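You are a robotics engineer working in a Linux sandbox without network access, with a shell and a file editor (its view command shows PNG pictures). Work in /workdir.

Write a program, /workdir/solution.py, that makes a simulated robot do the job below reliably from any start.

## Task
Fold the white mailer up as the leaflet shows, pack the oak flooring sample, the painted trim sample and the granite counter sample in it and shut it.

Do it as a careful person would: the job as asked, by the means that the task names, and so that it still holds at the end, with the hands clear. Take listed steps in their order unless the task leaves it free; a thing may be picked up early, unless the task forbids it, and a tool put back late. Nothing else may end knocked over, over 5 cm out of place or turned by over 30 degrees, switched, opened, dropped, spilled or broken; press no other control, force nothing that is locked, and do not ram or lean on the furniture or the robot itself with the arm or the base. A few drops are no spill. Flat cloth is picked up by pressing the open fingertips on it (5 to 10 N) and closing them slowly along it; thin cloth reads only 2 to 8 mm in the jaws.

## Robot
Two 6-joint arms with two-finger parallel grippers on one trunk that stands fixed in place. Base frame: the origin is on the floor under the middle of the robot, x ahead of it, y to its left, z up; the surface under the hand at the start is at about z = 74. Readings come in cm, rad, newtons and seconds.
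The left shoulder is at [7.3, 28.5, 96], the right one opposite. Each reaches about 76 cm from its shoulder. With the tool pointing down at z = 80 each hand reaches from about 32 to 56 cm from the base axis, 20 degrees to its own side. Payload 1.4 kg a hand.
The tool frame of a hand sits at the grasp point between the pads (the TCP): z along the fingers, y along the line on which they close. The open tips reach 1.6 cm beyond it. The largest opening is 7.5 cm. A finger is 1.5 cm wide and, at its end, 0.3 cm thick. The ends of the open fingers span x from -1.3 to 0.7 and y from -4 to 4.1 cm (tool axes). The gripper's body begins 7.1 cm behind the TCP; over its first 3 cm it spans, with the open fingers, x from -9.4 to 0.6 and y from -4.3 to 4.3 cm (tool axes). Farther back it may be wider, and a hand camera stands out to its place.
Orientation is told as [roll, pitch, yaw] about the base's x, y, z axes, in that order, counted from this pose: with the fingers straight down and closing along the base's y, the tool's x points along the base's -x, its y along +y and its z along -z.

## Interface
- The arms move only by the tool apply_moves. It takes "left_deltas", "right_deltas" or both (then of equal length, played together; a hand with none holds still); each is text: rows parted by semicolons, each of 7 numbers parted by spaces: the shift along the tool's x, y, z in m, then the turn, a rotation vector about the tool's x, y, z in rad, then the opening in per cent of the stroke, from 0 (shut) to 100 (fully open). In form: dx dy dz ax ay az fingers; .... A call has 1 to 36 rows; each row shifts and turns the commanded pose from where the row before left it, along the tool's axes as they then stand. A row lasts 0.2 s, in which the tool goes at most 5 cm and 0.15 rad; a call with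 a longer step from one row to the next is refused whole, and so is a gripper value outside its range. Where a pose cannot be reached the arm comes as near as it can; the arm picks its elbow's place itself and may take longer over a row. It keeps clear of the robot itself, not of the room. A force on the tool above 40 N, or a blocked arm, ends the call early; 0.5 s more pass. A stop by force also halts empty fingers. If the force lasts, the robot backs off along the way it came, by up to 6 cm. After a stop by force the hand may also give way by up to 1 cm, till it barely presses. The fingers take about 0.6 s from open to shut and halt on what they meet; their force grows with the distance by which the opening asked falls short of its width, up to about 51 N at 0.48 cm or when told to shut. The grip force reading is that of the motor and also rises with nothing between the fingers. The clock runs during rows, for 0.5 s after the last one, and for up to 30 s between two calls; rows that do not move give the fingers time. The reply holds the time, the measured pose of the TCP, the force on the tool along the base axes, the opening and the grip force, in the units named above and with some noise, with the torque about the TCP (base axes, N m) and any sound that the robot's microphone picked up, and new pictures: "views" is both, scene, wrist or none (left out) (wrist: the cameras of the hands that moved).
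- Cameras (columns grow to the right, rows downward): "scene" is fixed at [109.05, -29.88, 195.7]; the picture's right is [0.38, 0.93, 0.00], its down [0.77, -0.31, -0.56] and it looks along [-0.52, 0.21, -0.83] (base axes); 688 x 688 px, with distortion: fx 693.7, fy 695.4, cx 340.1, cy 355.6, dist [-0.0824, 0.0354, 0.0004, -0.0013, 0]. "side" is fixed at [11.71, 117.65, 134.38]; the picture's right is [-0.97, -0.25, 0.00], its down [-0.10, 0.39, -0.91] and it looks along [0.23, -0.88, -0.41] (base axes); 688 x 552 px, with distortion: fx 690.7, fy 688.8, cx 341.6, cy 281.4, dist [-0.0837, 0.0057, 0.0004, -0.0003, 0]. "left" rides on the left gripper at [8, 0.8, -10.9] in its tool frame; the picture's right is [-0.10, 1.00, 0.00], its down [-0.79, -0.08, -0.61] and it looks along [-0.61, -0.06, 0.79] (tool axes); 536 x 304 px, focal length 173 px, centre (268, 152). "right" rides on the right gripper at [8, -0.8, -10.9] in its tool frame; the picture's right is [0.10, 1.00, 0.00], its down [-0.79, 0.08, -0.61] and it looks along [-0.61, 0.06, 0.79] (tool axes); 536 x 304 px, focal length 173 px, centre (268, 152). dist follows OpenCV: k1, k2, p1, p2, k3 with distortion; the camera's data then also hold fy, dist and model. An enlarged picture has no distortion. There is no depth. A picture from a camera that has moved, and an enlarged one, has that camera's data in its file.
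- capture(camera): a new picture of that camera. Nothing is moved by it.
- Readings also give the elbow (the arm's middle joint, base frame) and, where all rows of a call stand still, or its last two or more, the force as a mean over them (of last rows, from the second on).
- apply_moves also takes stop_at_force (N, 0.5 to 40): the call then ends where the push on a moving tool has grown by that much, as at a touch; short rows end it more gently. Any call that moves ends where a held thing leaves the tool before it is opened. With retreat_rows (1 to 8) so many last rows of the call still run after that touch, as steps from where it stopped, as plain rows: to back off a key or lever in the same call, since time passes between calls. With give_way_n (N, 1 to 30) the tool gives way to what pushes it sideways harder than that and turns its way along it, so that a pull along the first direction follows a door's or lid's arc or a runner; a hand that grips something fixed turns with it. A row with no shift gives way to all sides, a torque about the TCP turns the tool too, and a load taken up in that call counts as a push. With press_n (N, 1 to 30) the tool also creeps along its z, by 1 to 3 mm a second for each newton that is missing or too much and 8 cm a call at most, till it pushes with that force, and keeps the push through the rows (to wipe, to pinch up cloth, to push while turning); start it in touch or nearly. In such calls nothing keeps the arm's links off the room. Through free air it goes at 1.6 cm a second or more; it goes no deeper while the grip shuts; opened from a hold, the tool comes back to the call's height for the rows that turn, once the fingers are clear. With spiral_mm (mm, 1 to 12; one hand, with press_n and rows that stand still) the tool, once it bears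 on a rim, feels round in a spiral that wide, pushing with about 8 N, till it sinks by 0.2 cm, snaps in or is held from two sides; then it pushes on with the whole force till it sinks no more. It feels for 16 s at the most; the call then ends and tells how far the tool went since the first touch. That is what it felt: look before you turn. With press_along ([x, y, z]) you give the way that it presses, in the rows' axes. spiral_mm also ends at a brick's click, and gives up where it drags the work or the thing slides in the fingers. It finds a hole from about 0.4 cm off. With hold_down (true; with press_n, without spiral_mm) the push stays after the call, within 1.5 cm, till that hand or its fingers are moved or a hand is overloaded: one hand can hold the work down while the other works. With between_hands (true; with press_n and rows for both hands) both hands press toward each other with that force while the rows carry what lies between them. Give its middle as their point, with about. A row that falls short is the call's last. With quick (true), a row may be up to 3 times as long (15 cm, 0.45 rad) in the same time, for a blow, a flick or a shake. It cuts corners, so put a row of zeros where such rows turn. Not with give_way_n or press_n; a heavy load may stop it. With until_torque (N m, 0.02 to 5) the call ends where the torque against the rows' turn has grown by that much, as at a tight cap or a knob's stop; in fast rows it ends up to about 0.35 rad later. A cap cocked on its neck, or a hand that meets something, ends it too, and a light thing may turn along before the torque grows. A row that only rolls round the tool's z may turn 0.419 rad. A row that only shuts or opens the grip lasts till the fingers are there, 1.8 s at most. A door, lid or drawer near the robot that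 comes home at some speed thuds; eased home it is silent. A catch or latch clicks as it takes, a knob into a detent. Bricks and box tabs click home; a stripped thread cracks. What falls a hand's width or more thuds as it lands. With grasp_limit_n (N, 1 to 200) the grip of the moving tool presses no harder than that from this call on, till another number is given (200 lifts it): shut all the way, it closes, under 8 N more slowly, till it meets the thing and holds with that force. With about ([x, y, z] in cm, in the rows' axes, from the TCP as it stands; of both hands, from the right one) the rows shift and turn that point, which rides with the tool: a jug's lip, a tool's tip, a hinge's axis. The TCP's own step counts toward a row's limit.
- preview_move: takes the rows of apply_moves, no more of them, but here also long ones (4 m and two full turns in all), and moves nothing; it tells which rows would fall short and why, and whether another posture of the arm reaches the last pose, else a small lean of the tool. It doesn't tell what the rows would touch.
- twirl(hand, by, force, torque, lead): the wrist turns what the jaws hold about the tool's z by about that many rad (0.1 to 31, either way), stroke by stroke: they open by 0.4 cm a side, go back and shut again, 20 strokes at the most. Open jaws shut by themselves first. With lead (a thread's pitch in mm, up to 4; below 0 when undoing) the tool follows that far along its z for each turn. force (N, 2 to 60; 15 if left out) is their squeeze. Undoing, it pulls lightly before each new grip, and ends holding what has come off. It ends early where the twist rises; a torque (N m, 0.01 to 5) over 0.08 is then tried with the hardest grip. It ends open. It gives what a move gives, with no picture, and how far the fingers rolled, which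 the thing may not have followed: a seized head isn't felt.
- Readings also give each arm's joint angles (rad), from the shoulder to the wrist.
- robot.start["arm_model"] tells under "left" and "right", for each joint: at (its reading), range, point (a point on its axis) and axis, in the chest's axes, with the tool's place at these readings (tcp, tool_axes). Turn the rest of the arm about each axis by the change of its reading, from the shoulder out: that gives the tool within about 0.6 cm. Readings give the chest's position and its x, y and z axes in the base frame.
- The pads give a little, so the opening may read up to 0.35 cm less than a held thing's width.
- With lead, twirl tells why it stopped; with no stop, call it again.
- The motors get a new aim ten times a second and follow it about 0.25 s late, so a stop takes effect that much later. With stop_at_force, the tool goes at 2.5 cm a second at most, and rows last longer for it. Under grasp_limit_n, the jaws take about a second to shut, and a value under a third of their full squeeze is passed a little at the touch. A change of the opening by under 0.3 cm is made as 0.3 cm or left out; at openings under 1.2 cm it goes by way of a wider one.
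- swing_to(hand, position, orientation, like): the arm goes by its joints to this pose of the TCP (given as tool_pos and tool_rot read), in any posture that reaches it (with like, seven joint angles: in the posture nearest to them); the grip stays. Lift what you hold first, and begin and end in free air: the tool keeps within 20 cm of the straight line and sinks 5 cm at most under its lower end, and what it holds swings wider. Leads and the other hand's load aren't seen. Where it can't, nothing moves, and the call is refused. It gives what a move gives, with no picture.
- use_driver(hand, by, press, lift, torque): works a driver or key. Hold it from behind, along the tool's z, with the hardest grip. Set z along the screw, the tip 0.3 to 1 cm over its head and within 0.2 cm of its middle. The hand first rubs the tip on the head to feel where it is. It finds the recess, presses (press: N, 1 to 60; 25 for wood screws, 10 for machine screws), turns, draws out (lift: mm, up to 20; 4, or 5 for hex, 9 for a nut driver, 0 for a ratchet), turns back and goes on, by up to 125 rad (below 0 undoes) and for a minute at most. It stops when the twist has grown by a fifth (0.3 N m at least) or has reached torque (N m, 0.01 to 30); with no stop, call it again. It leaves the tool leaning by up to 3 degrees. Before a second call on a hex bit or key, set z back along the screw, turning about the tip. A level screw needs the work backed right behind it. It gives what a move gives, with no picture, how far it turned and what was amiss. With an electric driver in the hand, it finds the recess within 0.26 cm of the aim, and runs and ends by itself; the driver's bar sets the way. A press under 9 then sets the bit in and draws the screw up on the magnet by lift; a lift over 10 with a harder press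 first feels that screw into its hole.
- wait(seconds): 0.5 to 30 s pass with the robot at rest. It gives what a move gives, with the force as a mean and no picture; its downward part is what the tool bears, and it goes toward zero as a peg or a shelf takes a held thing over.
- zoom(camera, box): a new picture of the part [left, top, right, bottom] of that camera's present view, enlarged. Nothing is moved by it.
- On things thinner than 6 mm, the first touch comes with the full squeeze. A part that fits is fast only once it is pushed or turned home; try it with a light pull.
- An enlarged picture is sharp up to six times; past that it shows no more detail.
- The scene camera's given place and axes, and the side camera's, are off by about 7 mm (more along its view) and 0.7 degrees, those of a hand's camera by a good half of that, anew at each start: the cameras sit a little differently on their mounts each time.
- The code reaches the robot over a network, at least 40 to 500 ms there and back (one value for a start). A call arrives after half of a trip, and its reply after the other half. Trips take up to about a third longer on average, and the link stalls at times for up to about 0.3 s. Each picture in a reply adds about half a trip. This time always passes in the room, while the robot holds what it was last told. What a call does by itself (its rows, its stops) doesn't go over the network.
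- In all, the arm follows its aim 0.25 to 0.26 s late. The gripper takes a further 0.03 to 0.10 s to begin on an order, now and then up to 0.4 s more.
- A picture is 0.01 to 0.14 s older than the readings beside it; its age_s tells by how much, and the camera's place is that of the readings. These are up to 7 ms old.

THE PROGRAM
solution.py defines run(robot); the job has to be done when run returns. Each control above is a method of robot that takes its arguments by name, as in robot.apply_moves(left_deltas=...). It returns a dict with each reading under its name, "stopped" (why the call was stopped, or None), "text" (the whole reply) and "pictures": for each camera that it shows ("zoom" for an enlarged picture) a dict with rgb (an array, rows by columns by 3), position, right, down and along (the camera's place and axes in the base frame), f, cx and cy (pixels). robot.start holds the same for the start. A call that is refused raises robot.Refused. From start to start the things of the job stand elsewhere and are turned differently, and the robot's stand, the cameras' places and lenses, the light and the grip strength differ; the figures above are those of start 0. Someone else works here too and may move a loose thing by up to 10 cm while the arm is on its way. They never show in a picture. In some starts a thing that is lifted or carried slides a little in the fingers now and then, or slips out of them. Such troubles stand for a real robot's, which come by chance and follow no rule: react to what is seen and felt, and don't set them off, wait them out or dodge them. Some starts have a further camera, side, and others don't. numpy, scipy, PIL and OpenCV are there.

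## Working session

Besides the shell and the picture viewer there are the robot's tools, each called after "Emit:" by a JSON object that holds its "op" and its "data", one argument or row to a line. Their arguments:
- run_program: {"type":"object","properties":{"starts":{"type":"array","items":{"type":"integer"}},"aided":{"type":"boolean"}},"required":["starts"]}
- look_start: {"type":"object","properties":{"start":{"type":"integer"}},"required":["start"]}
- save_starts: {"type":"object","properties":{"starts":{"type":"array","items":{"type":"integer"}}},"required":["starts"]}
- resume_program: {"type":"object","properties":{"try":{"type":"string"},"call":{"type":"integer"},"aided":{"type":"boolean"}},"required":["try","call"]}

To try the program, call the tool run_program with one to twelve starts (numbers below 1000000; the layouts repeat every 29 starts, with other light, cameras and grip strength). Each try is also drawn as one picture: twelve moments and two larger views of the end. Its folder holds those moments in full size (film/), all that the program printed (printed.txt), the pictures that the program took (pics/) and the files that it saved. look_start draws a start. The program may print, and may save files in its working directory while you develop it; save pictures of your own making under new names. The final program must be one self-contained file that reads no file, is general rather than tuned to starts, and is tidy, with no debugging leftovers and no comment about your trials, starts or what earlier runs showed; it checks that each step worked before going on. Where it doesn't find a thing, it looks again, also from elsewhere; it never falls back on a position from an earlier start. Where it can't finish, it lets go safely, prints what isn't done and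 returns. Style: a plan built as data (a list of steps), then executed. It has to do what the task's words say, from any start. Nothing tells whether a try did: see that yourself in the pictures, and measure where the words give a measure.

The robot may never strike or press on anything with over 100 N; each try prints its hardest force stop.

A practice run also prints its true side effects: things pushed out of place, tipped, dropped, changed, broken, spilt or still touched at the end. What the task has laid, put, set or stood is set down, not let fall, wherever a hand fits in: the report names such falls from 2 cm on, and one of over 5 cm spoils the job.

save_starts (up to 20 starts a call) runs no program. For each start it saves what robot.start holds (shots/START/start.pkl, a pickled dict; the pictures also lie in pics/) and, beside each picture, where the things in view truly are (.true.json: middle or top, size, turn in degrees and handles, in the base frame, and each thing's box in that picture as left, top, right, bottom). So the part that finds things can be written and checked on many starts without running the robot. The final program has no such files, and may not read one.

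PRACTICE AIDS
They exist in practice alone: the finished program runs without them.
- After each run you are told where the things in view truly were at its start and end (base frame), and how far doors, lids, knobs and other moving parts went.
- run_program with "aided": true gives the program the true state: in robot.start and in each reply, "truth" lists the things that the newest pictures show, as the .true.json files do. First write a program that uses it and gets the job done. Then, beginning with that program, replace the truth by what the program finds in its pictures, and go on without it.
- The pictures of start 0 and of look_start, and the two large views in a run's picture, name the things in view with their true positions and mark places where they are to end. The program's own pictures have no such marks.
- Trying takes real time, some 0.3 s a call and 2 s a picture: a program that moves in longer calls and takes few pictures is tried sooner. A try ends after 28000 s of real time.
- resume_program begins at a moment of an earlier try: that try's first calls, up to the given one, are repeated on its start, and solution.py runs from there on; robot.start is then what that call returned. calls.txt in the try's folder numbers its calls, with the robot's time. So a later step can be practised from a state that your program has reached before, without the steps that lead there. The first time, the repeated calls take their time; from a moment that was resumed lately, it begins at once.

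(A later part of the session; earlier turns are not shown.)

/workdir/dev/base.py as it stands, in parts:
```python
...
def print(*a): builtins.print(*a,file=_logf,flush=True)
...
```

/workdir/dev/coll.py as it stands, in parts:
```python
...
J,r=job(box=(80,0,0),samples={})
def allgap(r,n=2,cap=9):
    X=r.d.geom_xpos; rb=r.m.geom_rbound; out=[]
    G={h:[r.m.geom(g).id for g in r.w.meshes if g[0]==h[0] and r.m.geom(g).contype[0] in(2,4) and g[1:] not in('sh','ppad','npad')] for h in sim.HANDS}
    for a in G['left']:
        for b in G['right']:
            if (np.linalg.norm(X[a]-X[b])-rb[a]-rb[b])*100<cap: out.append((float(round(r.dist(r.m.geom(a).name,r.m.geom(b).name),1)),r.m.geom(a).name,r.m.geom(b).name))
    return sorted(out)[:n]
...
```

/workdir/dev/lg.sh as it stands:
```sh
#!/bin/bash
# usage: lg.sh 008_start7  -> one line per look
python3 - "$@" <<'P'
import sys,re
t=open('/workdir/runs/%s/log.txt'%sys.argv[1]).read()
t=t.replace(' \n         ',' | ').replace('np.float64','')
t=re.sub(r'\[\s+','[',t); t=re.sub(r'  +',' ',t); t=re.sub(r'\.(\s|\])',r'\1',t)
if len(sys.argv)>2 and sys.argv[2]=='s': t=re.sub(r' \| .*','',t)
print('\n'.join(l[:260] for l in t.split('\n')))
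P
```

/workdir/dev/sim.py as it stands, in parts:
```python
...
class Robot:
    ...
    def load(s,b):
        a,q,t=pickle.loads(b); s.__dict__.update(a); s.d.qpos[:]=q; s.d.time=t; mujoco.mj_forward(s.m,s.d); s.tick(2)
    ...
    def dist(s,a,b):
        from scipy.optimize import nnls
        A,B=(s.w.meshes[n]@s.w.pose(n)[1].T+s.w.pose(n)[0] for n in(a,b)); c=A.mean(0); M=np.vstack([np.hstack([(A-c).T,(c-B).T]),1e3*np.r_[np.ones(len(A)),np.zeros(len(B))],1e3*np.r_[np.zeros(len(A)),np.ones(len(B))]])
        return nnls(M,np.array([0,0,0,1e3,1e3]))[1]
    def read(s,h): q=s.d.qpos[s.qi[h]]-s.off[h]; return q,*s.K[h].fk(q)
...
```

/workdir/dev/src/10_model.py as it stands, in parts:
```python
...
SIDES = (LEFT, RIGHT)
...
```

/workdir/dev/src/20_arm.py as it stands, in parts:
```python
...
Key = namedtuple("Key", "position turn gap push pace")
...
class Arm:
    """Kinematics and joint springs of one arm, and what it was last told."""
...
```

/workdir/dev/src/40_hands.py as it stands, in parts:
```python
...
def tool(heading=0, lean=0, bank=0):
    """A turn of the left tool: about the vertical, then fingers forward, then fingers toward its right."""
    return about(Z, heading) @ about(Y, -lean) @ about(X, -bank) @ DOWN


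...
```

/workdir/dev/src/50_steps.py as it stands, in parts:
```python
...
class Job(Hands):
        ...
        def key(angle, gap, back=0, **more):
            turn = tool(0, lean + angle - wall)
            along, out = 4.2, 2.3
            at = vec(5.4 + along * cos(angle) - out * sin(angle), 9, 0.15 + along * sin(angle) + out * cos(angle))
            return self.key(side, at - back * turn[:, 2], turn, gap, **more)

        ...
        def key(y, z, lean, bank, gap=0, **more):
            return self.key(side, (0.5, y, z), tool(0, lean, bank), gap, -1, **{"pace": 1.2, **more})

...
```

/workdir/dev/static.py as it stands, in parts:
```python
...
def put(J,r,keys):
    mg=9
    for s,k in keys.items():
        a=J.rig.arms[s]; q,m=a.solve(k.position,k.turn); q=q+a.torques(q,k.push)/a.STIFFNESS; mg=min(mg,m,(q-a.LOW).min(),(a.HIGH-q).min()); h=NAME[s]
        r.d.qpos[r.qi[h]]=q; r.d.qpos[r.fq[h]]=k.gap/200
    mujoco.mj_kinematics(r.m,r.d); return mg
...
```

```bash
cd /workdir/dev; cat sim.py static.py
```

```text
"""My own rough stand-in for the robot and the blank, for planning motions."""
import sys,os; sys.path.insert(0,os.path.dirname(__file__))
import numpy as np, mujoco, cv2, pickle
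from scipy.spatial.transform import Rotation as Rot
from scipy.spatial import ConvexHull
from blank import PANELS,CARD
from kin import Kin
R0=np.diag([-1.,1,-1]); rv=lambda v:Rot.from_rotvec(v).as_matrix(); logr=lambda R:Rot.from_matrix(R).as_rotvec()
KP=np.array([70,69,63,15.7,12.8,11.2]); KD=np.array([5,5,5,1.2,1.1,.9]); FR=np.array([.3,.7,.65,.14,.12,.07])
HANDS=('left','right'); SIDE={'left':1,'right':-1}
S=lambda v:' '.join('%.6f'%(x/100) for x in np.ravel(v))
def boxv(x0,x1,y0,y1,z0,z1): return np.array([(x,y,z) for x in(x0,x1) for y in(y0,y1) for z in(z0,z1)],float)
def cyl(a,b,r,n=10):
    a,b=np.array(a,float),np.array(b,float); d=(b-a)/np.linalg.norm(b-a); u=np.cross(d,[.3,.5,.81]); u/=np.linalg.norm(u); v=np.cross(d,u)
    return np.array([p+r*(u*np.cos(t)+v*np.sin(t)) for p in(a,b) for t in np.arange(n)*2*np.pi/n])
SAMPLES={'oak flooring sample':((10,5.4,1.6),.06,(120,62,38)),'painted trim sample':((9,5.4,1.6),.045,(110,140,105)),'granite counter sample':((7.6,5,1.6),.164,(110,100,95))}
GRIPS=('bearL','bearR')
class World:
    def __init__(s,box,samples,edge=26.,mu_card=.4,mu_pad=1.,mu_fin=.7,mu_table=.35):
        s.meshes={}; s.col={}; 
        def G(name,v,col,attr=''):
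            s.meshes[name]=np.array(v,float); s.col[name]=col; return '<geom name="%s" type="mesh" mesh="%s" %s/>'%(name,name,attr)
        def arm(h):
            k=h[0]; bit,oth=(2,4) if k=='l' else (4,2); A='contype="%d" conaffinity="1" friction="%.2f .003 .0001" priority="2" mass="%%g"'%(bit,mu_fin); D=(45,45,48)
            J=lambda i,ax:'<joint name="%s%d" axis="%s" armature="%g" damping="%g" frictionloss="%g" solreffriction="0.005 1" solimpfriction="0.99 0.999 0.001"/>'%(k,i,ax,.03 if i<3 else .004,KD[i],FR[i])
            fing=''
            for sg,f in((1,'p'),(-1,'n')):
                M=lambda v:np.array(v,float)*[1,sg,1]; th=lambda z:.3+(1.6-z)*.29
                sec=lambda z,x0,y0=.06:[(x0,y0,z),(.55,y0,z),(x0,th(z)*.6,z),(.55,th(z),z)]
                fing+='<body name="%s%s" gravcomp="1"><joint name="%s%s" type="slide" axis="0 %d 0" range="0 .0375" armature="1.5" damping="120" solreflimit=".004 1"/>'%(k,f,k,f,sg)
                fing+=G(k+f+'pad',M([(x,y,z) for y in(0,.1) for x,z in((-.6,1.6),(.55,1.6),(.55,-3),(-2.4,-3),(-2.4,-.3))]),D,(A%.005).replace('%.2f .003'%mu_fin,'%.2f .003'%mu_pad)+' condim="4"')
                fing+=G(k+f+'blade',M(sec(1.6,-.6)+sec(-2.4,-4.8)+sec(-4.4,-6.8)),D,A%.03)
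                fing+=G(k+f+'web',M([(x,y,z) for y in(.06,1.3) for x,z in((-4.8,-2.4),(-9.4,-4.4),(-4.8,-4.4))]),D,A%.01)
                fing+=G(k+f+'base',M(boxv(-9.4,.6,.06,2.1,-5.6,-4.4)),D,A%.03)+'</body>'
            hand=G(k+'rail',boxv(-9.4,.6,-4.3,4.3,-7.8,-5.65),D,A%.2)+G(k+'barrel',cyl((-4.43,0,-7.8),(-4.43,0,-13.5),2.9),D,A%.25)+G(k+'motor',boxv(-9.4,-7.3,-1.4,1.4,-11,-7.8),D,A%.03)
            hand+=G(k+'mast',boxv(-1.6,8.4,-.45+.4*SIDE[h],.45+.4*SIDE[h],-12.6,-11.7),D,A%.01)+G(k+'cam',boxv(-1,1,-1,1,-1,1)@rv([0,.66,0])+[8.65,.85*SIDE[h],-11.75],D,A%.02)
            e=Kin.L2*np.array([-np.sin(Kin.BEND),0,np.cos(Kin.BEND)])
            return ('<body name="%sb0" pos="%s" gravcomp="1">'%(k,S([6,30*SIDE[h],96]))+J(0,'0 0 1')+G(k+'sh',cyl((2,-3,0),(2,3,0),3.4),D,A%.5)+
              '<body pos="%s" gravcomp="1">'%S([2,0,0])+J(1,'0 1 0')+G(k+'up',cyl((0,0,0),(0,0,Kin.L1),3),(200,200,205),A%1)+
              '<body pos="%s" gravcomp="1">'%S([0,0,Kin.L1])+J(2,'0 1 0')+G(k+'fore',cyl((-6,0,2),e,2.7),(200,200,205),A%.8)+G(k+'elb',cyl((0,-3.5,0),(0,3.5,0),3.4),D,A%.2)+
              '<body pos="%s" gravcomp="1">'%S(e)+J(3,'0 1 0')+G(k+'w1',cyl((0,-3.3,0),(0,3.3,0),3),D,A%.3)+G(k+'w2',cyl((2.9,0,Kin.L3),(7,0,Kin.L3),3),D,A%.1)+G(k+'w3',boxv(2,5,-2,2,0,Kin.L3),D,A%.1)+
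              '<body pos="%s" gravcomp="1">'%S([0,0,Kin.L3])+J(4,'1 0 0')+G(k+'w4',cyl((0,0,-2.5),(0,0,3.1),2.9),D,A%.3)+
              '<body name="%stool" pos="%s" gravcomp="1">'%(k,S(Kin.TOOL))+J(5,'0 0 1').replace('<joint','<joint pos="%s"'%S(-Kin.TOOL))+hand+fing+'</body>'*6)
        s.len={}
        def panel(n,o0):
            par,o,ax,poly=PANELS[n]; o=np.array([*o,0.]); p=np.array(poly,float)
            x='<body name="%s" pos="%s">'%(n,S(o-o0))
            if par is None: x='<body name="floor" pos="%s" euler="0 0 %g"><joint type="free" name="floor" armature=".002"/>'%(S([box[0],box[1],74+CARD/2]),np.radians(box[2]))
            else:
                a=np.array(ax,float); on=p[np.abs((p-o[:2])@[-a[1],a[0]])<1e-3]@a; s.len[n]=on.max()-on.min()
                x+='<joint name="%s" axis="%g %g 0" range="-2 3.002" armature="%g" damping="%g" stiffness="1" solreflimit=".004 1" solimplimit=".99 .999 .001"/>'%(n,*ax,2e-5*s.len[n],6e-4*s.len[n])
            if 'ear' in n: p[:,0]=np.sign(p[:,0])*np.maximum(np.abs(p[:,0]),np.where(np.abs(p[:,1])>9.1,5.75,5.75)+.25)
            x+=G(n,[(a-o[0],b-o[1],z) for a,b in p for z in(-CARD/2,CARD/2)],(215,200,180),'density="160" contype="1" conaffinity="7" friction="%g .001 .0001"'%mu_card)
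            return x+''.join(panel(c,o) for c in PANELS if PANELS[c][0]==n)+'</body>'
        body=arm('left')+arm('right')+panel('floor',np.zeros(3))
        for n,(x,y,yaw,*z) in samples.items():
            d,m,c=SAMPLES[n]; k=n.split()[0]; body+='<body name="%s" pos="%s" euler="0 0 %g"><freejoint name="%s"/>'%(k,S([x,y,74.8+sum(z)]),np.radians(yaw),k)+G(k,boxv(-1,1,-1,1,-1,1)*d/2,c,'mass="%g" contype="1" conaffinity="7" friction=".45 .002 .0001"'%m)+'</body>'
        st='<geom name="table" type="box" pos="%s" size="%s" contype="1" conaffinity="7" priority="1" friction="%g .001 .0001"/>'%(S([edge+45,-5,72]),S([45,62,2]),mu_table); s.meshes['table']=boxv(-45,45,-62,62,-2,2); s.col['table']=(205,145,80)
        st+=G('beam',boxv(-5,13,-38,38,85,91.5),(30,30,33),'contype="1" conaffinity="1"')+G('leaflet',[(edge+47+dx+t,y,z) for dx,z in((0,74),(9,100)) for t in(0,.5) for y in(-2,45)],(220,215,205),'contype="1" conaffinity="7"')
        ex=''.join('<exclude body1="%s" body2="%s"/>'%(a+k,b+k) for k in'LR' for a,b in(('outer','inner'),))+''.join('<exclude body1="floor" body2="inner%s"/>'%k for k in 'LR')
        xml='<mujoco><compiler angle="radian"/><option timestep=".002" integrator="implicitfast" cone="elliptic" impratio="20"><flag multiccd="enable"/></option><default><geom solref=".005 1" solimp=".99 .999 .0003"/></default><asset>'+''.join('<mesh name="%s" vertex="%s"/>'%(n,S(v)) for n,v in s.meshes.items() if n!='table')+'</asset><worldbody>'+st+body+'</worldbody><contact>'+ex+'</contact><equality>'+''.join('<joint joint1="%sp" joint2="%sn" solref=".004 1" solimp=".99 .999 .001"/>'%(k,k) for k in'lr')+''.join('<weld name="%s%s" body1="%stool" body2="%s" active="false" solref=".005 1" solimp=".9999 .9999 .001" torquescale=".3"/>'%(k,n,k,n) for k in 'lr' for n in GRIPS)+'</equality></mujoco>'
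        s.m=m=mujoco.MjModel.from_xml_string(xml); s.d=mujoco.MjData(m); s.faces={}
        for n,v in s.meshes.items():
            h=ConvexHull(v); F={}
            for e,t in zip(h.equations,h.simplices): F.setdefault(tuple(np.round(e,3)),set()).update(t)
            out=[]
            for e,idx in F.items():
                p=v[list(idx)]; c=p.mean(0); u=(p[0]-c); w=np.cross(e[:3],u); out.append((np.array(e[:3]),p[np.argsort(np.arctan2((p-c)@w,(p-c)@u))]))
            s.faces[n]=out
    def pose(s,n):
        g=s.m.geom(n)
        if n=='table': return s.d.geom_xpos[g.id]*100,np.eye(3)
        b=g.bodyid[0]; return s.d.xpos[b]*100,s.d.xmat[b].reshape(3,3)
    def draw(s,pos,C,f,W,H,cx=None,cy=None,lines=True):
        cx=W/2 if cx is None else cx; cy=H/2 if cy is None else cy
        im=np.zeros((H,W,3),'u1'); im[:]=(120,100,85); zb=np.zeros((H,W),'f4'); L=np.array([.35,.25,.9])
        for n,F in s.faces.items():
            p,R=s.pose(n); A=C.T@R; t=C.T@(p-pos)
            for nr,v in F:
                q=v@A.T+t; nc=A@nr; d=nc@q[0]
                if d>=-1e-4 or q[:,2].max()<1.5: continue
                if q[:,2].min()<1.5:
                    o=[]
                    for a,b in zip(q,np.roll(q,-1,0)):
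                        if a[2]>=1.5: o.append(a)
                        if (a[2]-1.5)*(b[2]-1.5)<0: o.append(a+(b-a)*(1.5-a[2])/(b[2]-a[2]))
                    q=np.array(o)
                u=q[:,:2]/q[:,2:]*f+[cx,cy]; x0,y0=np.maximum(np.floor(u.min(0)),0).astype(int); x1,y1=np.minimum(np.ceil(u.max(0))+1,[W,H]).astype(int)
                if x1<=x0 or y1<=y0: continue
                mk=np.zeros((y1-y0,x1-x0),'u1'); pts=np.round((u-[x0,y0])*16).astype('i4'); cv2.fillConvexPoly(mk,pts,1,8,4)
                if lines: cv2.polylines(mk,[pts],True,2,1,8,4)
                iz=(nc[0]*(np.arange(x0,x1)-cx)[None]/f+nc[1]*(np.arange(y0,y1)-cy)[:,None]/f+nc[2])/d; iz=np.minimum(iz,1/q[:,2].min())
                k=(mk>0)&(iz>zb[y0:y1,x0:x1]); zb[y0:y1,x0:x1][k]=iz[k]; c=np.array(s.col[n],float)
                if n in PANELS and abs(nr[2])<.5: c=np.array([95.,65,40])
                if lines and c[0]<50: c=c*2.2 if n[0]=='l' else c*[2.6,2,2]
                c=c*(.62+.38*((R@nr)@L))
                im[y0:y1,x0:x1][k]=c; im[y0:y1,x0:x1][k&(mk==2)]=c*.55
        return im
class Refused(Exception): pass
class Robot:
    Refused=Refused
    def __init__(s,box=(38,0,0),samples=None,edge=26.,seed=0,err=0.,crease=.75,pics=False,**kw):
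        if samples is None: samples={'oak flooring sample':(48,36,30),'painted trim sample':(52,-35,100),'granite counter sample':(38,-38,10)}
        s.w=World(box,samples,edge,**kw); s.m,s.d=m,d=s.w.m,s.w.d; i=m.joint('floor').dofadr[0]; m.dof_armature[i:i+3]=.15; m.dof_armature[i+3:i+6]=.001; mujoco.mj_setConst(m,d); s.rng=rng=np.random.default_rng(seed); s.K={h:Kin(SIDE[h]) for h in HANDS}; s.names=list(samples); s.pics=pics
        s.qi={h:np.array([m.joint(h[0]+str(i)).qposadr[0] for i in range(6)]) for h in HANDS}; s.vi={h:np.array([m.joint(h[0]+str(i)).dofadr[0] for i in range(6)]) for h in HANDS}
        s.fq={h:[m.joint(h[0]+f).qposadr[0] for f in'pn'] for h in HANDS}; s.fv={h:[m.joint(h[0]+f).dofadr[0] for f in'pn'] for h in HANDS}
        s.off={h:err*rng.normal(size=6)*np.radians([.3,.3,.4,.8,.6,.8]) for h in HANDS}; s.mount={h:(err*rng.normal(size=3)*.2,err*rng.normal(size=3)*.004) for h in HANDS}
        s.cmd={'left':(np.array([27,0.,95]),R0),'right':(np.array([27,-28.,99]),R0)}; s.aim={h:s.K[h].ik(*s.cmd[h])[0] for h in HANDS}; s.servo={h:s.aim[h].copy() for h in HANDS}
        s.g={h:7.5 for h in HANDS}; s.gs=dict(s.g); s.lim={h:35. for h in HANDS}
        for h in HANDS: d.qpos[s.qi[h]]=s.aim[h]+s.off[h]; d.qpos[s.fq[h]]=.0375
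        s.cn=list(s.w.len); s.cj=np.array([m.joint(n).id for n in s.cn]); s.cq=m.jnt_qposadr[s.cj]; s.cl=np.array([s.w.len[n] for n in s.cn]); n=len(s.cn)
        s.org=np.zeros(n); s.sg=np.ones(n); s.set=np.zeros(n); s.emax=np.zeros(n); s.Mc=crease; s.locked=set(); s.sounds=[]; s.film=[]; s.every=0; s.hits={}; s.near={}; s.calls=0
        s.own={h:[m.geom(g).id for g in s.w.meshes if g[0]==h[0] and m.geom(g).contype[0] in(2,4) and g[1:] not in('sh','up','elb','ppad','npad')] for h in HANDS}
        mujoco.mj_forward(m,d); s.tick(10); s.start=s.reply('both')
    STATE='cmd aim servo g gs lim org sg set emax locked'.split()
    def save(s): return pickle.dumps(({k:getattr(s,k) for k in s.STATE},s.d.qpos.copy(),s.d.time))
    def load(s,b):
        a,q,t=pickle.loads(b); s.__dict__.update(a); s.d.qpos[:]=q; s.d.time=t; mujoco.mj_forward(s.m,s.d); s.tick(2)
    def angles(s): return dict(zip(s.cn,np.degrees(s.d.qpos[s.cq])))
    def tick(s,n=1):
        m,d=s.m,s.d
        for _ in range(n):
            th=np.degrees(d.qpos[s.cq]); rest=s.org+s.sg*s.set; fl=s.sg*(th-rest)<-8; s.org[fl]=rest[fl]; s.sg[fl]*=-1; s.set[fl]=0
            e=s.sg*(th-s.org); s.set=np.where(e>8,np.maximum(s.set,np.minimum(.5*e-1,e-8)),s.set); s.set+=np.where((e>8)&(s.set<.6*e),(.6*e-s.set)*.02/4,0); s.emax=np.maximum(s.emax,np.abs(th))
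            k=s.Mc*s.cl/np.maximum(10,.5*s.emax)*57.3/100; rest=s.org+s.sg*s.set; A=dict(zip(s.cn,th))
            for c in'LR':
                if c not in s.locked and A['outer'+c]>82 and A['top'+c]+A['inner'+c]+A['outer'+c]>265 and A['top'+c]>75: s.locked.add(c); s.sounds.append('a click')
                if c in s.locked:
                    for n in('outer','top','inner'): i=s.cn.index(n+c); k[i]=4; rest[i]=90
            m.jnt_stiffness[s.cj]=k; m.qpos_spring[s.cq]=np.radians(rest)
            for h in HANDS: s.servo[h]+=(s.aim[h]-s.servo[h])*.14; s.gs[h]+=np.clip(s.g[h]-s.gs[h],-.25,.25)
            for h in HANDS:
                w=d.qpos[s.fq[h]].sum()*100
                for n in GRIPS:
                    e=m.equality(h[0]+n).id
                    if s.gs[h]>.4: d.eq_active[e]=0
                    elif not d.eq_active[e] and .2<w<.4 and s.gs[h]<.01 and s.lim[h]>20:
                        T=s.touching()
                        if T.get((h[0]+'ppad',n),0)>10 and T.get((h[0]+'npad',n),0)>10:
                            a,b=m.body(h[0]+'tool').id,m.body(n).id; Ra,Rb=d.xmat[a].reshape(3,3),d.xmat[b].reshape(3,3)
                            m.eq_data[e,:3]=Rb.T@(d.xpos[a]-d.xpos[b]); m.eq_data[e,3:6]=0; m.eq_data[e,6:10]=np.roll(Rot.from_matrix(Ra.T@Rb).as_quat(),1); d.eq_active[e]=1
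            welded={h:any(d.eq_active[m.equality(h[0]+n).id] for n in GRIPS) for h in HANDS}
            for _ in range(5):
                for h in HANDS:
                    d.qfrc_applied[s.vi[h]]=KP*(s.servo[h]+s.off[h]-d.qpos[s.qi[h]]); w=d.qpos[s.fq[h]].sum()*100
                    d.qfrc_applied[s.fv[h]]=np.clip(106*(s.gs[h]-w-(.5 if s.gs[h]<.01 else 0)),-(3 if welded[h] else s.lim[h]),51)
                mujoco.mj_step(m,d,2)
            if s.every and int(d.time/s.every)!=int((d.time-.02)/s.every): s.snap()
    def snap(s,tag=''): s.film.append((s.d.time,tag,s.d.qpos.copy()))
    def touching(s):
        out={}; f=np.zeros(6)
        for i,c in enumerate(s.d.contact):
            a,b=(s.m.geom(g).name for g in c.geom); ra,rb=(s.m.geom_contype[g]>1 for g in c.geom)
            if ra or rb or 'leaflet' in(a,b) or 'beam' in(a,b):
                mujoco.mj_contactForce(s.m,s.d,i,f); k=(a,b) if ra else (b,a); out[k]=out.get(k,0)+f[0]
        return out
    def gap(s):
        best=(99,'',''); B=s.m.geom('beam').id; X=s.d.geom_xpos; rb=s.m.geom_rbound
        for a,b in[(a,b) for a in s.own['left'] for b in s.own['right']]+[(a,B) for h in HANDS for a in s.own[h]]:
            if (np.linalg.norm(X[a]-X[b])-rb[a]-rb[b])*100<min(best[0],5):
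                x=s.dist(s.m.geom(a).name,s.m.geom(b).name)-(.8 if b==B else 0)
                if x<best[0]: best=(x,s.m.geom(a).name,s.m.geom(b).name)
        return best
    def dist(s,a,b):
        from scipy.optimize import nnls
        A,B=(s.w.meshes[n]@s.w.pose(n)[1].T+s.w.pose(n)[0] for n in(a,b)); c=A.mean(0); M=np.vstack([np.hstack([(A-c).T,(c-B).T]),1e3*np.r_[np.ones(len(A)),np.zeros(len(B))],1e3*np.r_[np.zeros(len(A)),np.ones(len(B))]])
        return nnls(M,np.array([0,0,0,1e3,1e3]))[1]
    def read(s,h): q=s.d.qpos[s.qi[h]]-s.off[h]; return q,*s.K[h].fk(q)
    def force(s,h):
        q,p,R=s.read(h); J=s.K[h].jac(q,p); J[:3]/=100; t=KP*(s.servo[h]-q)-KD*s.d.qvel[s.vi[h]]; return -np.linalg.solve(J@J.T+1e-4*np.eye(6),J@t)
    def truth(s):
        p,R=s.w.pose('floor'); T=[{'name':'white mailer','centre':list(p),'yaw':np.degrees(np.arctan2(R[1,0],R[0,0]))-90,'tilt':np.degrees(np.arccos(min(1,R[2,2])))}]
        N={'fear':'front ear','bear':'back ear','outer':'outer wall','top':'wall top','inner':'inner wall','wing':'lid wing','front':'front wall','back':'back wall','lid':'lid','tuck':'tuck flap'}
        for n,a in s.angles().items(): T.append({'name':'white mailer '+(N[n] if n in N else {'L':'left ','R':'right '}[n[-1]]+N[n[:-1]]),'now':a})
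        for n in s.names: p,R=s.w.pose(n.split()[0]); T.append({'name':n,'centre':list(p),'yaw':np.degrees(np.arctan2(R[1,0],R[0,0])),'size':SAMPLES[n][0]})
        return T
    def camera(s,name):
        if name in HANDS:
            k=SIDE[name]; c=np.array([8,.8*k,-10.9]); C=np.array([[-.1*k,1,0],[-.79,-.08*k,-.61],[-.61,-.06*k,.79]]).T; C=Rot.from_matrix(C).as_matrix()
            _,p,R=s.read(name); pt,Rt=s.w.pose(name[0]+'rail'); dp,dr=s.mount[name]; nom=(p+R@c,R@C); tr=(pt+Rt@(c+dp),Rt@rv(dr)@C); f,W,H=173,536,304
        else:
            pos=np.array([20,95,140.]); al=np.array([40,0,74])-pos; al/=np.linalg.norm(al); r=np.cross(al,[0,0,1]); r/=np.linalg.norm(r); nom=tr=(pos,np.c_[r,np.cross(al,r),al]); f,W,H=690,688,552
        return nom,tr,f,W,H
    def picture(s,name,box=None):
        nom,tr,f,W,H=s.camera(name); cx,cy=W/2,H/2
        if box is not None: k=min(W/(box[2]-box[0]),H/(box[3]-box[1])); f*=k; cx=(cx-box[0])*k; cy=(cy-box[1])*k; W,H=int((box[2]-box[0])*k),int((box[3]-box[1])*k)
        rgb=cv2.resize(s.w.draw(*tr,2*f,2*W,2*H,2*cx+.5,2*cy+.5,False),(W,H),interpolation=cv2.INTER_AREA) if s.pics else np.zeros((H,W,3),'u1')
        return dict(rgb=rgb,position=nom[0],right=nom[1][:,0],down=nom[1][:,1],along=nom[1][:,2],f=f,cx=cx,cy=cy)
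    def reply(s,views=None,stopped=None,**ex):
        s.calls+=1; r={'t':round(s.d.time,1),'stopped':stopped,'text':' '.join(s.sounds)+''.join('\n%s: %s short by 0.3 cm'%x for x in ex.items()),'pictures':{},'truth':s.truth(),**ex}; s.sounds=[]
        for h in HANDS:
            q,p,R=s.read(h); F=s.force(h); k=-SIDE[h]; w=s.d.qpos[s.fq[h]].sum()*100
            r.update({h+'_tool_pos':list(np.round(p,2)),h+'_tool_rot':list(Rot.from_matrix(R@R0).as_euler('xyz')),h+'_force':[round(float(x),1) for x in F[:3]],h+'_wrist_torque':list(F[3:]),h+'_gripper_width':round(float(w),2),h+'_gripper_force':float(abs(s.d.qfrc_applied[s.fv[h][0]])),h+'_joint angles':[k*q[0],q[1],0,q[2],q[3],k*q[4]+np.pi/2,k*q[5]]})
        for c in{'both':('scene','side','left','right'),'scene':('scene','side'),'wrist':HANDS}.get(views,()): r['pictures'][c]=s.picture(c)
        return r
    def apply_moves(s,left_deltas=None,right_deltas=None,views=None,stop_at_force=None,grasp_limit_n=None,quick=False):
        rows={h:np.array([r.split() for r in t.split(';')],float) for h,t in(('left',left_deltas),('right',right_deltas)) if t}; n=len(next(iter(rows.values()))); k=3 if quick else 1
        for h,r in rows.items():
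            if len(r)!=n or n>36 or np.linalg.norm(r[:,:3],axis=1).max()>.0501*k or np.linalg.norm(r[:,3:6],axis=1).max()>.1501*k or r[:,6].min()<0 or r[:,6].max()>100: raise Refused('bad rows')
            if grasp_limit_n: s.lim[h]=min(35,grasp_limit_n)
        s.tick(12); ex={}; stopped=None; F0={h:s.force(h)[:3] for h in rows}
        for i in range(n):
            a={h:s.cmd[h] for h in rows}; N=10
            if stop_at_force: N=max(10,int(max(np.linalg.norm(r[i,:3]) for r in rows.values())*100/2.5/.02))
            for j in range(1,N+1):
                for h,r in rows.items():
                    p,R=a[h]; p=p+R@r[i,:3]*100*j/N; R=R@rv(r[i,3:6]*j/N); q,mg=s.K[h].ik(p,R); s.cmd[h]=(p,R); s.g[h]=r[i,6]*.075
                    if mg<0: ex[h+' hand out of reach, approached as far as the arm can']='row %d q %s margin %.2f'%(i+1,np.round(q,2),mg); q=np.clip(q,s.K[h].lo,s.K[h].hi)
                    s.aim[h]=q
                s.tick()
                if j%5==0:
                    for h in rows:
                        F=s.force(h)[:3]; u=a[h][1]@rows[h][i,:3]; u=u/(np.linalg.norm(u)+1e-9)
                        if np.linalg.norm(F)>46 or (stop_at_force and -(F-F0[h])@u>stop_at_force): stopped='force %s %.0f'%(h,np.linalg.norm(F))
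                    if stopped: break
            for k,v in s.touching().items(): s.hits[k]=max(s.hits.get(k,0),v)
            g=s.gap()
            if g[0]<s.near.get('d',99): s.near={'d':round(g[0],1),'a':g[1],'b':g[2],'t':round(s.d.time,1)}
            if ex: break
            if stopped:
                for h in rows: s.cmd[h]=s.read(h)[1:]; s.aim[h]=s.read(h)[0]
                break
            if all(np.abs(r[i,:6]).max()<1e-7 for r in rows.values()):
                for _ in range(40):
                    if all(abs(s.g[h]-s.gs[h])<.01 for h in rows): break
                    s.tick()
        for h in rows:
            if any(k.startswith(h) for k in ex): s.cmd[h]=s.K[h].fk(s.aim[h])
        s.tick(25); return s.reply(views,stopped,**ex)
    def wait(s,seconds): s.tick(int(seconds/.02)); return s.reply()
    def capture(s,camera): s.tick(10); r={k:v for k,v in s.reply().items() if not k.startswith(HANDS)}; r['pictures'][camera]=s.picture(camera); return r
    def zoom(s,camera,box): s.tick(10); r={k:v for k,v in s.reply().items() if not k.startswith(HANDS)}; r['pictures']['zoom']=s.picture(camera,box); return r
    def sheet(s,views=((-60,25),),cols=4,size=420,span=44,film=None,at=(0,0,6),out='/workdir/pics/m.png'):
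        q0=s.d.qpos.copy(); ims=[]
        for t,tag,q in film or s.film:
            s.d.qpos[:]=q; mujoco.mj_kinematics(s.m,s.d); p,R=s.w.pose('floor'); c=p+R@np.array(at,float)
            for az,el in views:
                az,el=np.radians([az,el]); al=-np.array([-np.cos(az)*np.cos(el),-np.sin(az)*np.cos(el),np.sin(el)]); r=np.cross(al,[0,0,1]); r/=np.linalg.norm(r)
                keep=s.w.faces; s.w.faces={k:v for k,v in keep.items() if k not in('beam','leaflet') and k[1:] not in('sh','up','elb','fore')}
                im=s.w.draw(c-150*al,np.c_[r,np.cross(al,r),al],size*150/span,size,int(size*.8))[...,::-1].copy(); s.w.faces=keep
                cv2.putText(im,'%.1f %s'%(t,tag),(3,14),0,.5,(0,255,255),1); ims.append(im)
        while len(ims)%cols: ims.append(ims[0]*0)
        cv2.imwrite(out,np.vstack([np.hstack(ims[i:i+cols]) for i in range(0,len(ims),cols)])); s.d.qpos[:]=q0; mujoco.mj_forward(s.m,s.d)
if __name__=='__main__':
    import time; r=Robot(pics=True); t=time.time(); r.wait(5); print('5s in',time.time()-t,r.d.ncon,r.reply()['left_tool_pos']); r.snap(); r.sheet(views=((-60,25),(0,40)),cols=2,size=700,span=90)
    t=time.time(); r.capture('left'); print(time.time()-t)
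"""static clearance of commanded poses"""
from t import *
import mujoco
def put(J,r,keys):
    mg=9
    for s,k in keys.items():
        a=J.rig.arms[s]; q,m=a.solve(k.position,k.turn); q=q+a.torques(q,k.push)/a.STIFFNESS; mg=min(mg,m,(q-a.LOW).min(),(a.HIGH-q).min()); h=NAME[s]
        r.d.qpos[r.qi[h]]=q; r.d.qpos[r.fq[h]]=k.gap/200
    mujoco.mj_kinematics(r.m,r.d); return mg
def gap(r,cap=7):
    best=(cap,'',''); B=r.m.geom('beam').id; X=r.d.geom_xpos; rb=r.m.geom_rbound
    P=[((np.linalg.norm(X[a]-X[b])-rb[a]-rb[b])*100,a,b) for a in r.own['left'] for b in r.own['right']]+[(X[a][0]*100-rb[a]*100-13.8,a,B) for h in sim.HANDS for a in r.own[h]]
    for lo,a,b in sorted(P):
        if lo>best[0]: break
        x=r.dist(r.m.geom(a).name,r.m.geom(b).name)-(.8 if b==B else 0)
        if x<best[0]: best=(round(x,1),r.m.geom(a).name,r.m.geom(b).name)
    return best
POSES={'A':(33,-4,-15),'B':(37,0,0),'C':(41,0,0)}
```

View /workdir/start0/pics/000_scene.png

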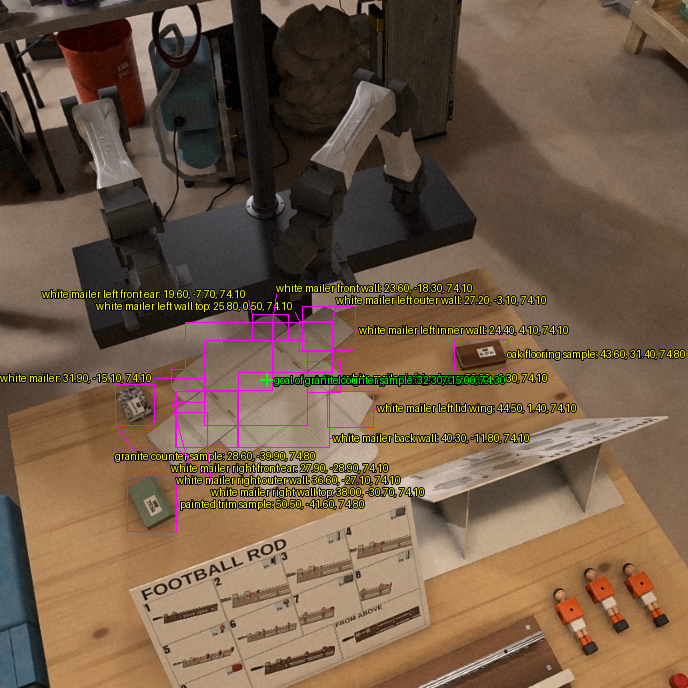

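```bash
cd /workdir/dev; cat coll.py coll3.py; ls ../runs; ls st
```

```text
"""gap in my model along the commanded rows of recorded runs, up to the first refusal"""
from static import *
import re
J,r=job(box=(80,0,0),samples={})
def allgap(r,n=2,cap=9):
    X=r.d.geom_xpos; rb=r.m.geom_rbound; out=[]
    G={h:[r.m.geom(g).id for g in r.w.meshes if g[0]==h[0] and r.m.geom(g).contype[0] in(2,4) and g[1:] not in('sh','ppad','npad')] for h in sim.HANDS}
    for a in G['left']:
        for b in G['right']:
            if (np.linalg.norm(X[a]-X[b])-rb[a]-rb[b])*100<cap: out.append((float(round(r.dist(r.m.geom(a).name,r.m.geom(b).name),1)),r.m.geom(a).name,r.m.geom(b).name))
    return sorted(out)[:n]
def G(P): put(J,r,{s:Key(*P[s],np.zeros(3),1) for s in SIDES}); return allgap(r)
if __name__=='__main__':
  for f in sys.argv[1:]:
    R=pickle.load(open('/workdir/runs/%s/rec.pkl'%f,'rb')); A={s:Arm(s,R[0][2]) for s in SIDES}; T={s:(*A[s].told,7.5) for s in SIDES}
    for i,(n,kw,rep,p) in enumerate(R):
        if n!='apply_moves': continue
        rows={s:np.array([x.split() for x in kw[NAME[s]+'_deltas'].split(';')],float) for s in SIDES if kw.get(NAME[s]+'_deltas')}
        m=re.search(r'\(row (\d+): the arm would meet',rep['text']); bad=int(m[1]) if m else 99
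        for s in SIDES: A[s].read(rep)
        M={s:(*A[s].reading,A[s].gap) for s in SIDES}
        for k in range(min(bad,len(next(iter(rows.values()))))):
            for s,v in rows.items(): T[s]=(T[s][0]+T[s][1]@v[k,:3]*100,T[s][1]@rotation(v[k,3:6]),v[k,6]*.075)
            if k+1>=bad-1: print(f,i,'BAD' if k+1==bad else 'ok ','cc',G(T),'cm',G({1:T[1],-1:M[-1]}),'mm',G(M)[:1])
        if m: break
from coll import *
import collections
def pairs(P):
    put(J,r,{s:Key(*P[s],np.zeros(3),1) for s in SIDES}); o={}
    for d,a,b in allgap(r,999,16):
        k=tuple(x[2:] if x[1] in 'pn' else x[1:] for x in (a,b)); o.setdefault(k,d)
    return o
best={}; B=[]
for f in '013_start9 013_start24 014_start7 014_start25 014_start17 015_start17 015_start24 015_start25 015_start7 015_start9 016_start24'.split():
    R=pickle.load(open('/workdir/runs/%s/rec.pkl'%f,'rb')); A={s:Arm(s,R[0][2]) for s in SIDES}
    for i,(n,kw,rep,p) in enumerate(R):
        if n!='apply_moves': continue
        for s in SIDES: A[s].read(rep)
        o=pairs({s:(*A[s].reading,A[s].gap) for s in SIDES})
        if 'would meet' in rep['text']:
            if f[:3]=='015': B.append((f,o))
            break
        if f[:3]!='015':
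            for k,d in o.items(): k=tuple(sorted(k)); best[k]=min(best.get(k,99),d)
for f,o in B: print(f,[(k,d,best.get(tuple(sorted(k)),99)) for k,d in o.items() if d<best.get(tuple(sorted(k)),99)][:9])
003_start0
004_start0
005_start7
006_start7
007_start7
008_start14
008_start24
008_start3
008_start7
009_start10
009_start24
009_start25
009_start3
009_start7
010_start10
010_start2
010_start3
010_start4
010_start7
011_start17
011_start24
011_start25
011_start3
011_start7
011_start9
012_start17
012_start24
012_start25
012_start7
012_start9
013_start17
013_start24
013_start7
013_start9
014_start17
014_start24
014_start25
014_start7
014_start9
015_start17
015_start24
015_start25
015_start4
015_start7
015_start9
016_start17
016_start24
016_start36
016_start4
016_start7
016_start9
Abox.arm
Abox.pk
Aears.arm
Aears.pk
Afears.arm
Afears.pk
Afront.arm
Afront.pk
Aheld.arm
Aheld.pk
Bbox.arm
Bbox.pk
Bears.arm
Bears.pk
Bfears.arm
Bfears.pk
Bfront.arm
Bfront.pk
Bheld.arm
Bheld.pk
Bpacked.arm
Bpacked.pk
Bshut.arm
Bshut.pk
Bwings.arm
Bwings.pk
Cbox.arm
Cbox.pk
Cears.arm
Cears.pk
Cfears.arm
Cfears.pk
Cfront.arm
Cfront.pk
Cheld.arm
Cheld.pk
back.arm
back.pk
collpairs.pkl
ears.arm
ears.pk
fears.arm
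fears.pk
front.arm
front.pk
held.arm
held.pk
slid.arm
slid.pk
```

```bash
cd /workdir/dev; cat > hs.py <<'E'
from coll import *
import itertools
def both(J,kl,kr):
    out=[]
    for a,b in ((kl,kr._replace(push=np.zeros(3))),(kl._replace(push=np.zeros(3)),kr)):
        mg=put(J,r,{1:a,-1:b}); g=allgap(r,999,17); hand=[x for x in g if x[1][1:] not in('up','elb','fore') and x[2][1:] not in('up','elb','fore')]; arm=[x for x in g if x[1][1:] in('up','elb') or x[2][1:] in('up','elb')]
        out.append((hand[0] if hand else (17,),arm[0][0] if arm else 17,mg))
    return min(o[0] for o in out),min(o[1] for o in out),round(min(o[2] for o in out),2)
for place in ((34,-4,-10),(37,-3,0)):
  res=[]
  for hy,ht,ll in itertools.product((1,),((-45,25,18),(-10,5,25),(-30,10,25),(-50,10,25),(-70,10,10),(-90,20,0),(-90,30,-10),(-70,25,5),(0,0,35),(20,0,30)),(0,12,24)):
    kl=J.key(1,(-12.46,3.5,0),tool(-90,ll,-11),7.5,-1,push=9*X-8*Z,place=place); kr=J.key(-1,(4.2,hy,.3),tool(*ht),push=-20*Z,place=place)
    res.append((both(J,kl,kr),hy,ht,ll))
  print(place)
  for x in sorted(res,reverse=True)[:16]: print('  ',x)
E
time python3 hs.py
```

```text
(34, -4, -10)
   (((5.7, 'lpbase', 'rrail'), 26.2, np.float64(0.7)), 1, (0, 0, 35), 24)
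   (((4.8, 'lpbase', 'rrail'), 22.7, np.float64(0.7)), 1, (-50, 10, 25), 24)
   (((4.5, 'lpbase', 'rrail'), 25.0, np.float64(0.7)), 1, (-10, 5, 25), 24)
   (((4.2, 'lpbase', 'rrail'), 24.3, np.float64(0.7)), 1, (-30, 10, 25), 24)
   (((4.1, 'lpbase', 'rrail'), 17.4, np.float64(0.89)), 1, (-50, 10, 25), 12)
   (((4.0, 'lpbase', 'rcam'), 21.6, np.float64(0.89)), 1, (0, 0, 35), 12)
   (((3.9, 'lpbase', 'rrail'), 13.6, np.float64(0.9)), 1, (-50, 10, 25), 0)
   (((3.8, 'lpbase', 'rrail'), 18.7, np.float64(0.89)), 1, (-30, 10, 25), 12)
   (((3.8, 'lpbase', 'rcam'), 19.4, np.float64(0.89)), 1, (-10, 5, 25), 12)
   (((3.7, 'lpbase', 'rrail'), 15.2, np.float64(1.08)), 1, (-30, 10, 25), 0)
   (((3.3, 'lpbase', 'rrail'), 24.7, np.float64(0.7)), 1, (-45, 25, 18), 24)
   (((3.2, 'lpbase', 'rrail'), 19.3, np.float64(0.7)), 1, (-70, 10, 10), 24)
   (((2.6, 'lpbase', 'rrail'), 15.1, np.float64(0.88)), 1, (-70, 10, 10), 12)
   (((2.4, 'lpbase', 'rrail'), 23.4, np.float64(0.7)), 1, (-70, 25, 5), 24)
   (((2.4, 'lpbase', 'rrail'), 11.8, np.float64(0.88)), 1, (-70, 10, 10), 0)
   (((2.2, 'lrail', 'rcam'), 26.2, np.float64(0.7)), 1, (20, 0, 30), 24)
(37, -3, 0)
   (((5.7, 'lpbase', 'rrail'), 23.5, np.float64(0.77)), 1, (0, 0, 35), 24)
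   (((4.8, 'lpbase', 'rrail'), 17.7, np.float64(0.59)), 1, (-50, 10, 25), 24)
   (((4.5, 'lpbase', 'rrail'), 21.9, np.float64(0.77)), 1, (-10, 5, 25), 24)
   (((4.4, 'lrail', 'rcam'), 17.5, np.float64(0.97)), 1, (0, 0, 35), 12)
   (((4.2, 'lrail', 'rcam'), 15.8, np.float64(0.99)), 1, (-10, 5, 25), 12)
   (((4.2, 'lpbase', 'rrail'), 19.7, np.float64(0.77)), 1, (-30, 10, 25), 24)
   (((4.0, 'lpbase', 'rrail'), 13.5, np.float64(0.59)), 1, (-50, 10, 25), 12)
   (((3.9, 'lpbase', 'rrail'), 8.9, np.float64(0.59)), 1, (-50, 10, 25), 0)
   (((3.7, 'lpbase', 'rrail'), 15.0, np.float64(0.92)), 1, (-30, 10, 25), 12)
   (((3.7, 'lpbase', 'rrail'), 10.7, np.float64(0.92)), 1, (-30, 10, 25), 0)
   (((3.3, 'lpbase', 'rrail'), 22.1, np.float64(0.77)), 1, (-45, 25, 18), 24)
   (((3.2, 'lpbase', 'rrail'), 16.0, np.float64(0.69)), 1, (-70, 10, 10), 24)
   (((2.6, 'lrail', 'rcam'), 23.9, np.float64(0.77)), 1, (20, 0, 30), 24)
   (((2.5, 'lpbase', 'rrail'), 11.3, np.float64(0.69)), 1, (-70, 10, 10), 12)
   (((2.3, 'lpbase', 'rrail'), 20.9, np.float64(0.77)), 1, (-70, 25, 5), 24)
   (((2.3, 'lpbase', 'rrail'), 7.2, np.float64(0.69)), 1, (-70, 10, 10), 0)
real	0m2.499s
user	0m2.420s
sys	0m0.110s
```

```bash
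cd /workdir/dev; ./lg.sh 016_start4 | head -30; python3 - <<'E'
from coll import *
R=pickle.load(open('/workdir/runs/016_start4/rec.pkl','rb')); A={s:Arm(s,R[0][2]) for s in SIDES}
for i,(n,kw,rep,p) in enumerate(R):
    if n!='apply_moves': continue
    for s in SIDES: A[s].read(rep)
    M={s:(*A[s].reading,A[s].gap) for s in SIDES}
    put(J,r,{s:Key(*M[s],np.zeros(3),1) for s in SIDES})
    if rep['stopped']: print(i,rep['stopped'],M[1][0],M[-1][0],allgap(r,4,16),rep['left_elbow'],rep['right_elbow'],rep['left_force'],rep['right_force'],list(kw), min((r.dist(r.m.geom(a).name,'beam'),r.m.geom(a).name) for a in r.own['left']))
E
```

```text
start 4 [31.4 -7.4 -7 ]
== slide_to [array([36., -6., -20])] call 0
0 slid t7 [35.3 -6.1 -17 ] tilt 0 | l tip [0 13.2 4.8] gap 0.00 F [7 -4 -1] r tip [-1.6 -12.4 4.3] gap 0.00 F [-0 -0 -1]
== trial [10, 8, 11] call 6
 call 7 stops so far: 1|stopped in row 14 (left hand): the arm was blocked (arm near the robot's body); the commanded pose is now the measured one
TROUBLE stopped in row 14 (left hand): the arm was blocked (arm near the robot's body); the commanded pose is now the measured one
 left [-10.4 3.59 8.38] [0.4 0.7 -1.1] [-1.12 0.45 1.86 0.7 -0.14 0.75]
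 right [3.76 1.67 2.41] [-0.7 -0.6 0.6] [0.43 0.52 2.1 0.12 -0.34 -0.07]
1 TROUBLE t11 [35.3 -6.1 -17 ] tilt 0 | l tip [-10.4 3.6 8.4] gap 7.50 F [0 1 -1] r tip [3.8 -1.7 2.4] gap 0.00 F [-1 -1 1]
 call 9 stops so far: 1
 call 10 stops so far: 1
== trial [10, 8, 11] call 10
 call 11 stops so far: 2|stopped in row 6 (left hand): the arm was blocked (arm near the robot's body); the commanded pose is now the measured one
TROUBLE stopped in row 6 (left hand): the arm was blocked (arm near the robot's body); the commanded pose is now the measured one
 left [-10.53 3.36 7.3 ] [-0.6 -0.2 -0.7] [-1.13 0.47 1.88 0.66 -0.15 0.74]
 right [3.9 1.99 7.5 ] [-0.1 0.3 -0.1] [0.43 0.38 2.05 0.31 -0.33 -0.06]
2 TROUBLE t17 [35.3 -6.1 -17 ] tilt 0 | l tip [-10.5 3.4 7.3] gap 7.50 F [-1 -0 -1] r tip [3.9 -2 7.5] gap 0.00 F [-0 0 -0]
 call 13 stops so far: 2
 call 14 stops so far: 2
== trial [7, 7, 11] call 14
 call 15 stops so far: 3|stopped in row 6 (left hand): the arm was blocked (arm near the robot's body); the commanded pose is now the measured one
TROUBLE stopped in row 6 (left hand): the arm was blocked (arm near the robot's body); the commanded pose is now the measured one
 left [-10.58 3.27 7.45] [-0.3 0.7 -0.7] [-1.13 0.47 1.88 0.66 -0.14 0.74]
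 right [3.98 1.94 7.87] [0.4 0.1 -1 ] [0.42 0.37 2.04 0.32 -0.33 -0.06]
3 TROUBLE t24 [35.3 -6.1 -17 ] tilt 0 | l tip [-10.6 3.3 7.5] gap 7.47 F [-0 1 -1] r tip [4 -1.9 7.9] gap 0.00 F [0 0 -1]
 call 17 stops so far: 3
 call 18 stops so far: 3
== trial [7, 7, 11] call 18
 call 19 stops so far: 3
 call 20 stops so far: 3
7 stopped in row 14 (left hand): the arm was blocked (arm near the robot's body); the commanded pose is now the measured one [26.11  0.45 83.95] [38.08 -9.53 77.79] [(6.2, 'lpbase', 'rw2'), (6.5, 'lpweb', 'rrail'), (6.6, 'lpbase', 'rrail'), (6.9, 'lpweb', 'rw2')] [11.81, 17.81, 119.81] [19.6, -23.71, 118.99] [0.4, 0.7, -1.1] [-0.7, -0.6, 0.6] ['left_deltas', 'right_deltas'] (3.837054111034561, 'lnbase')
11 stopped in row 6 (left hand): the arm was blocked (arm near the robot's body); the commanded pose is now the measured one [25.92  0.28 82.87] [38.11 -9.86 82.89] [(5.6, 'lpbase', 'rrail'), (6.4, 'lpweb', 'rrail'), (6.5, 'lpblade', 'rrail'), (7.3, 'lpbase', 'rpbase')] [11.9, 17.4, 119.5] [16.7, -25.09, 120.5] [-0.6, -0.2, -0.7] [-0.1, 0.3, -0.1] ['left_deltas', 'right_deltas'] (3.719539056319957, 'lnbase')
15 stopped in row 6 (left hand): the arm was blocked (arm near the robot's body); the commanded pose is now the measured one [25.84  0.21 83.02] [38.2  -9.84 83.26] [(5.8, 'lpbase', 'rrail'), (6.6, 'lpblade', 'rrail'), (6.6, 'lpweb', 'rrail'), (7.4, 'lpbase', 'rpbase')] [11.91, 17.5, 119.59] [16.6, -25.2, 120.59] [-0.3, 0.7, -0.7] [0.4, 0.1, -1.0] ['left_deltas', 'right_deltas'] (3.6403512585733795, 'lnbase')
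21 stopped in row 4 (left hand): the arm was blocked (hand on the robot's body); the commanded pose is now the measured one [26.17  0.14 77.22] [38.51 -9.09 76.27] [(5.3, 'lpbase', 'rrail'), (6.0, 'lpweb', 'rrail'), (6.2, 'lpblade', 'rrail'), (7.0, 'lrail', 'rrail')] [13.32, 14.7, 117.8] [20.5, -23.39, 118.4] [1.1, -0.5, -0.9] [-0.9, -0.4, 1.1] ['left_deltas'] (3.3964342804088363, 'lw2')
```

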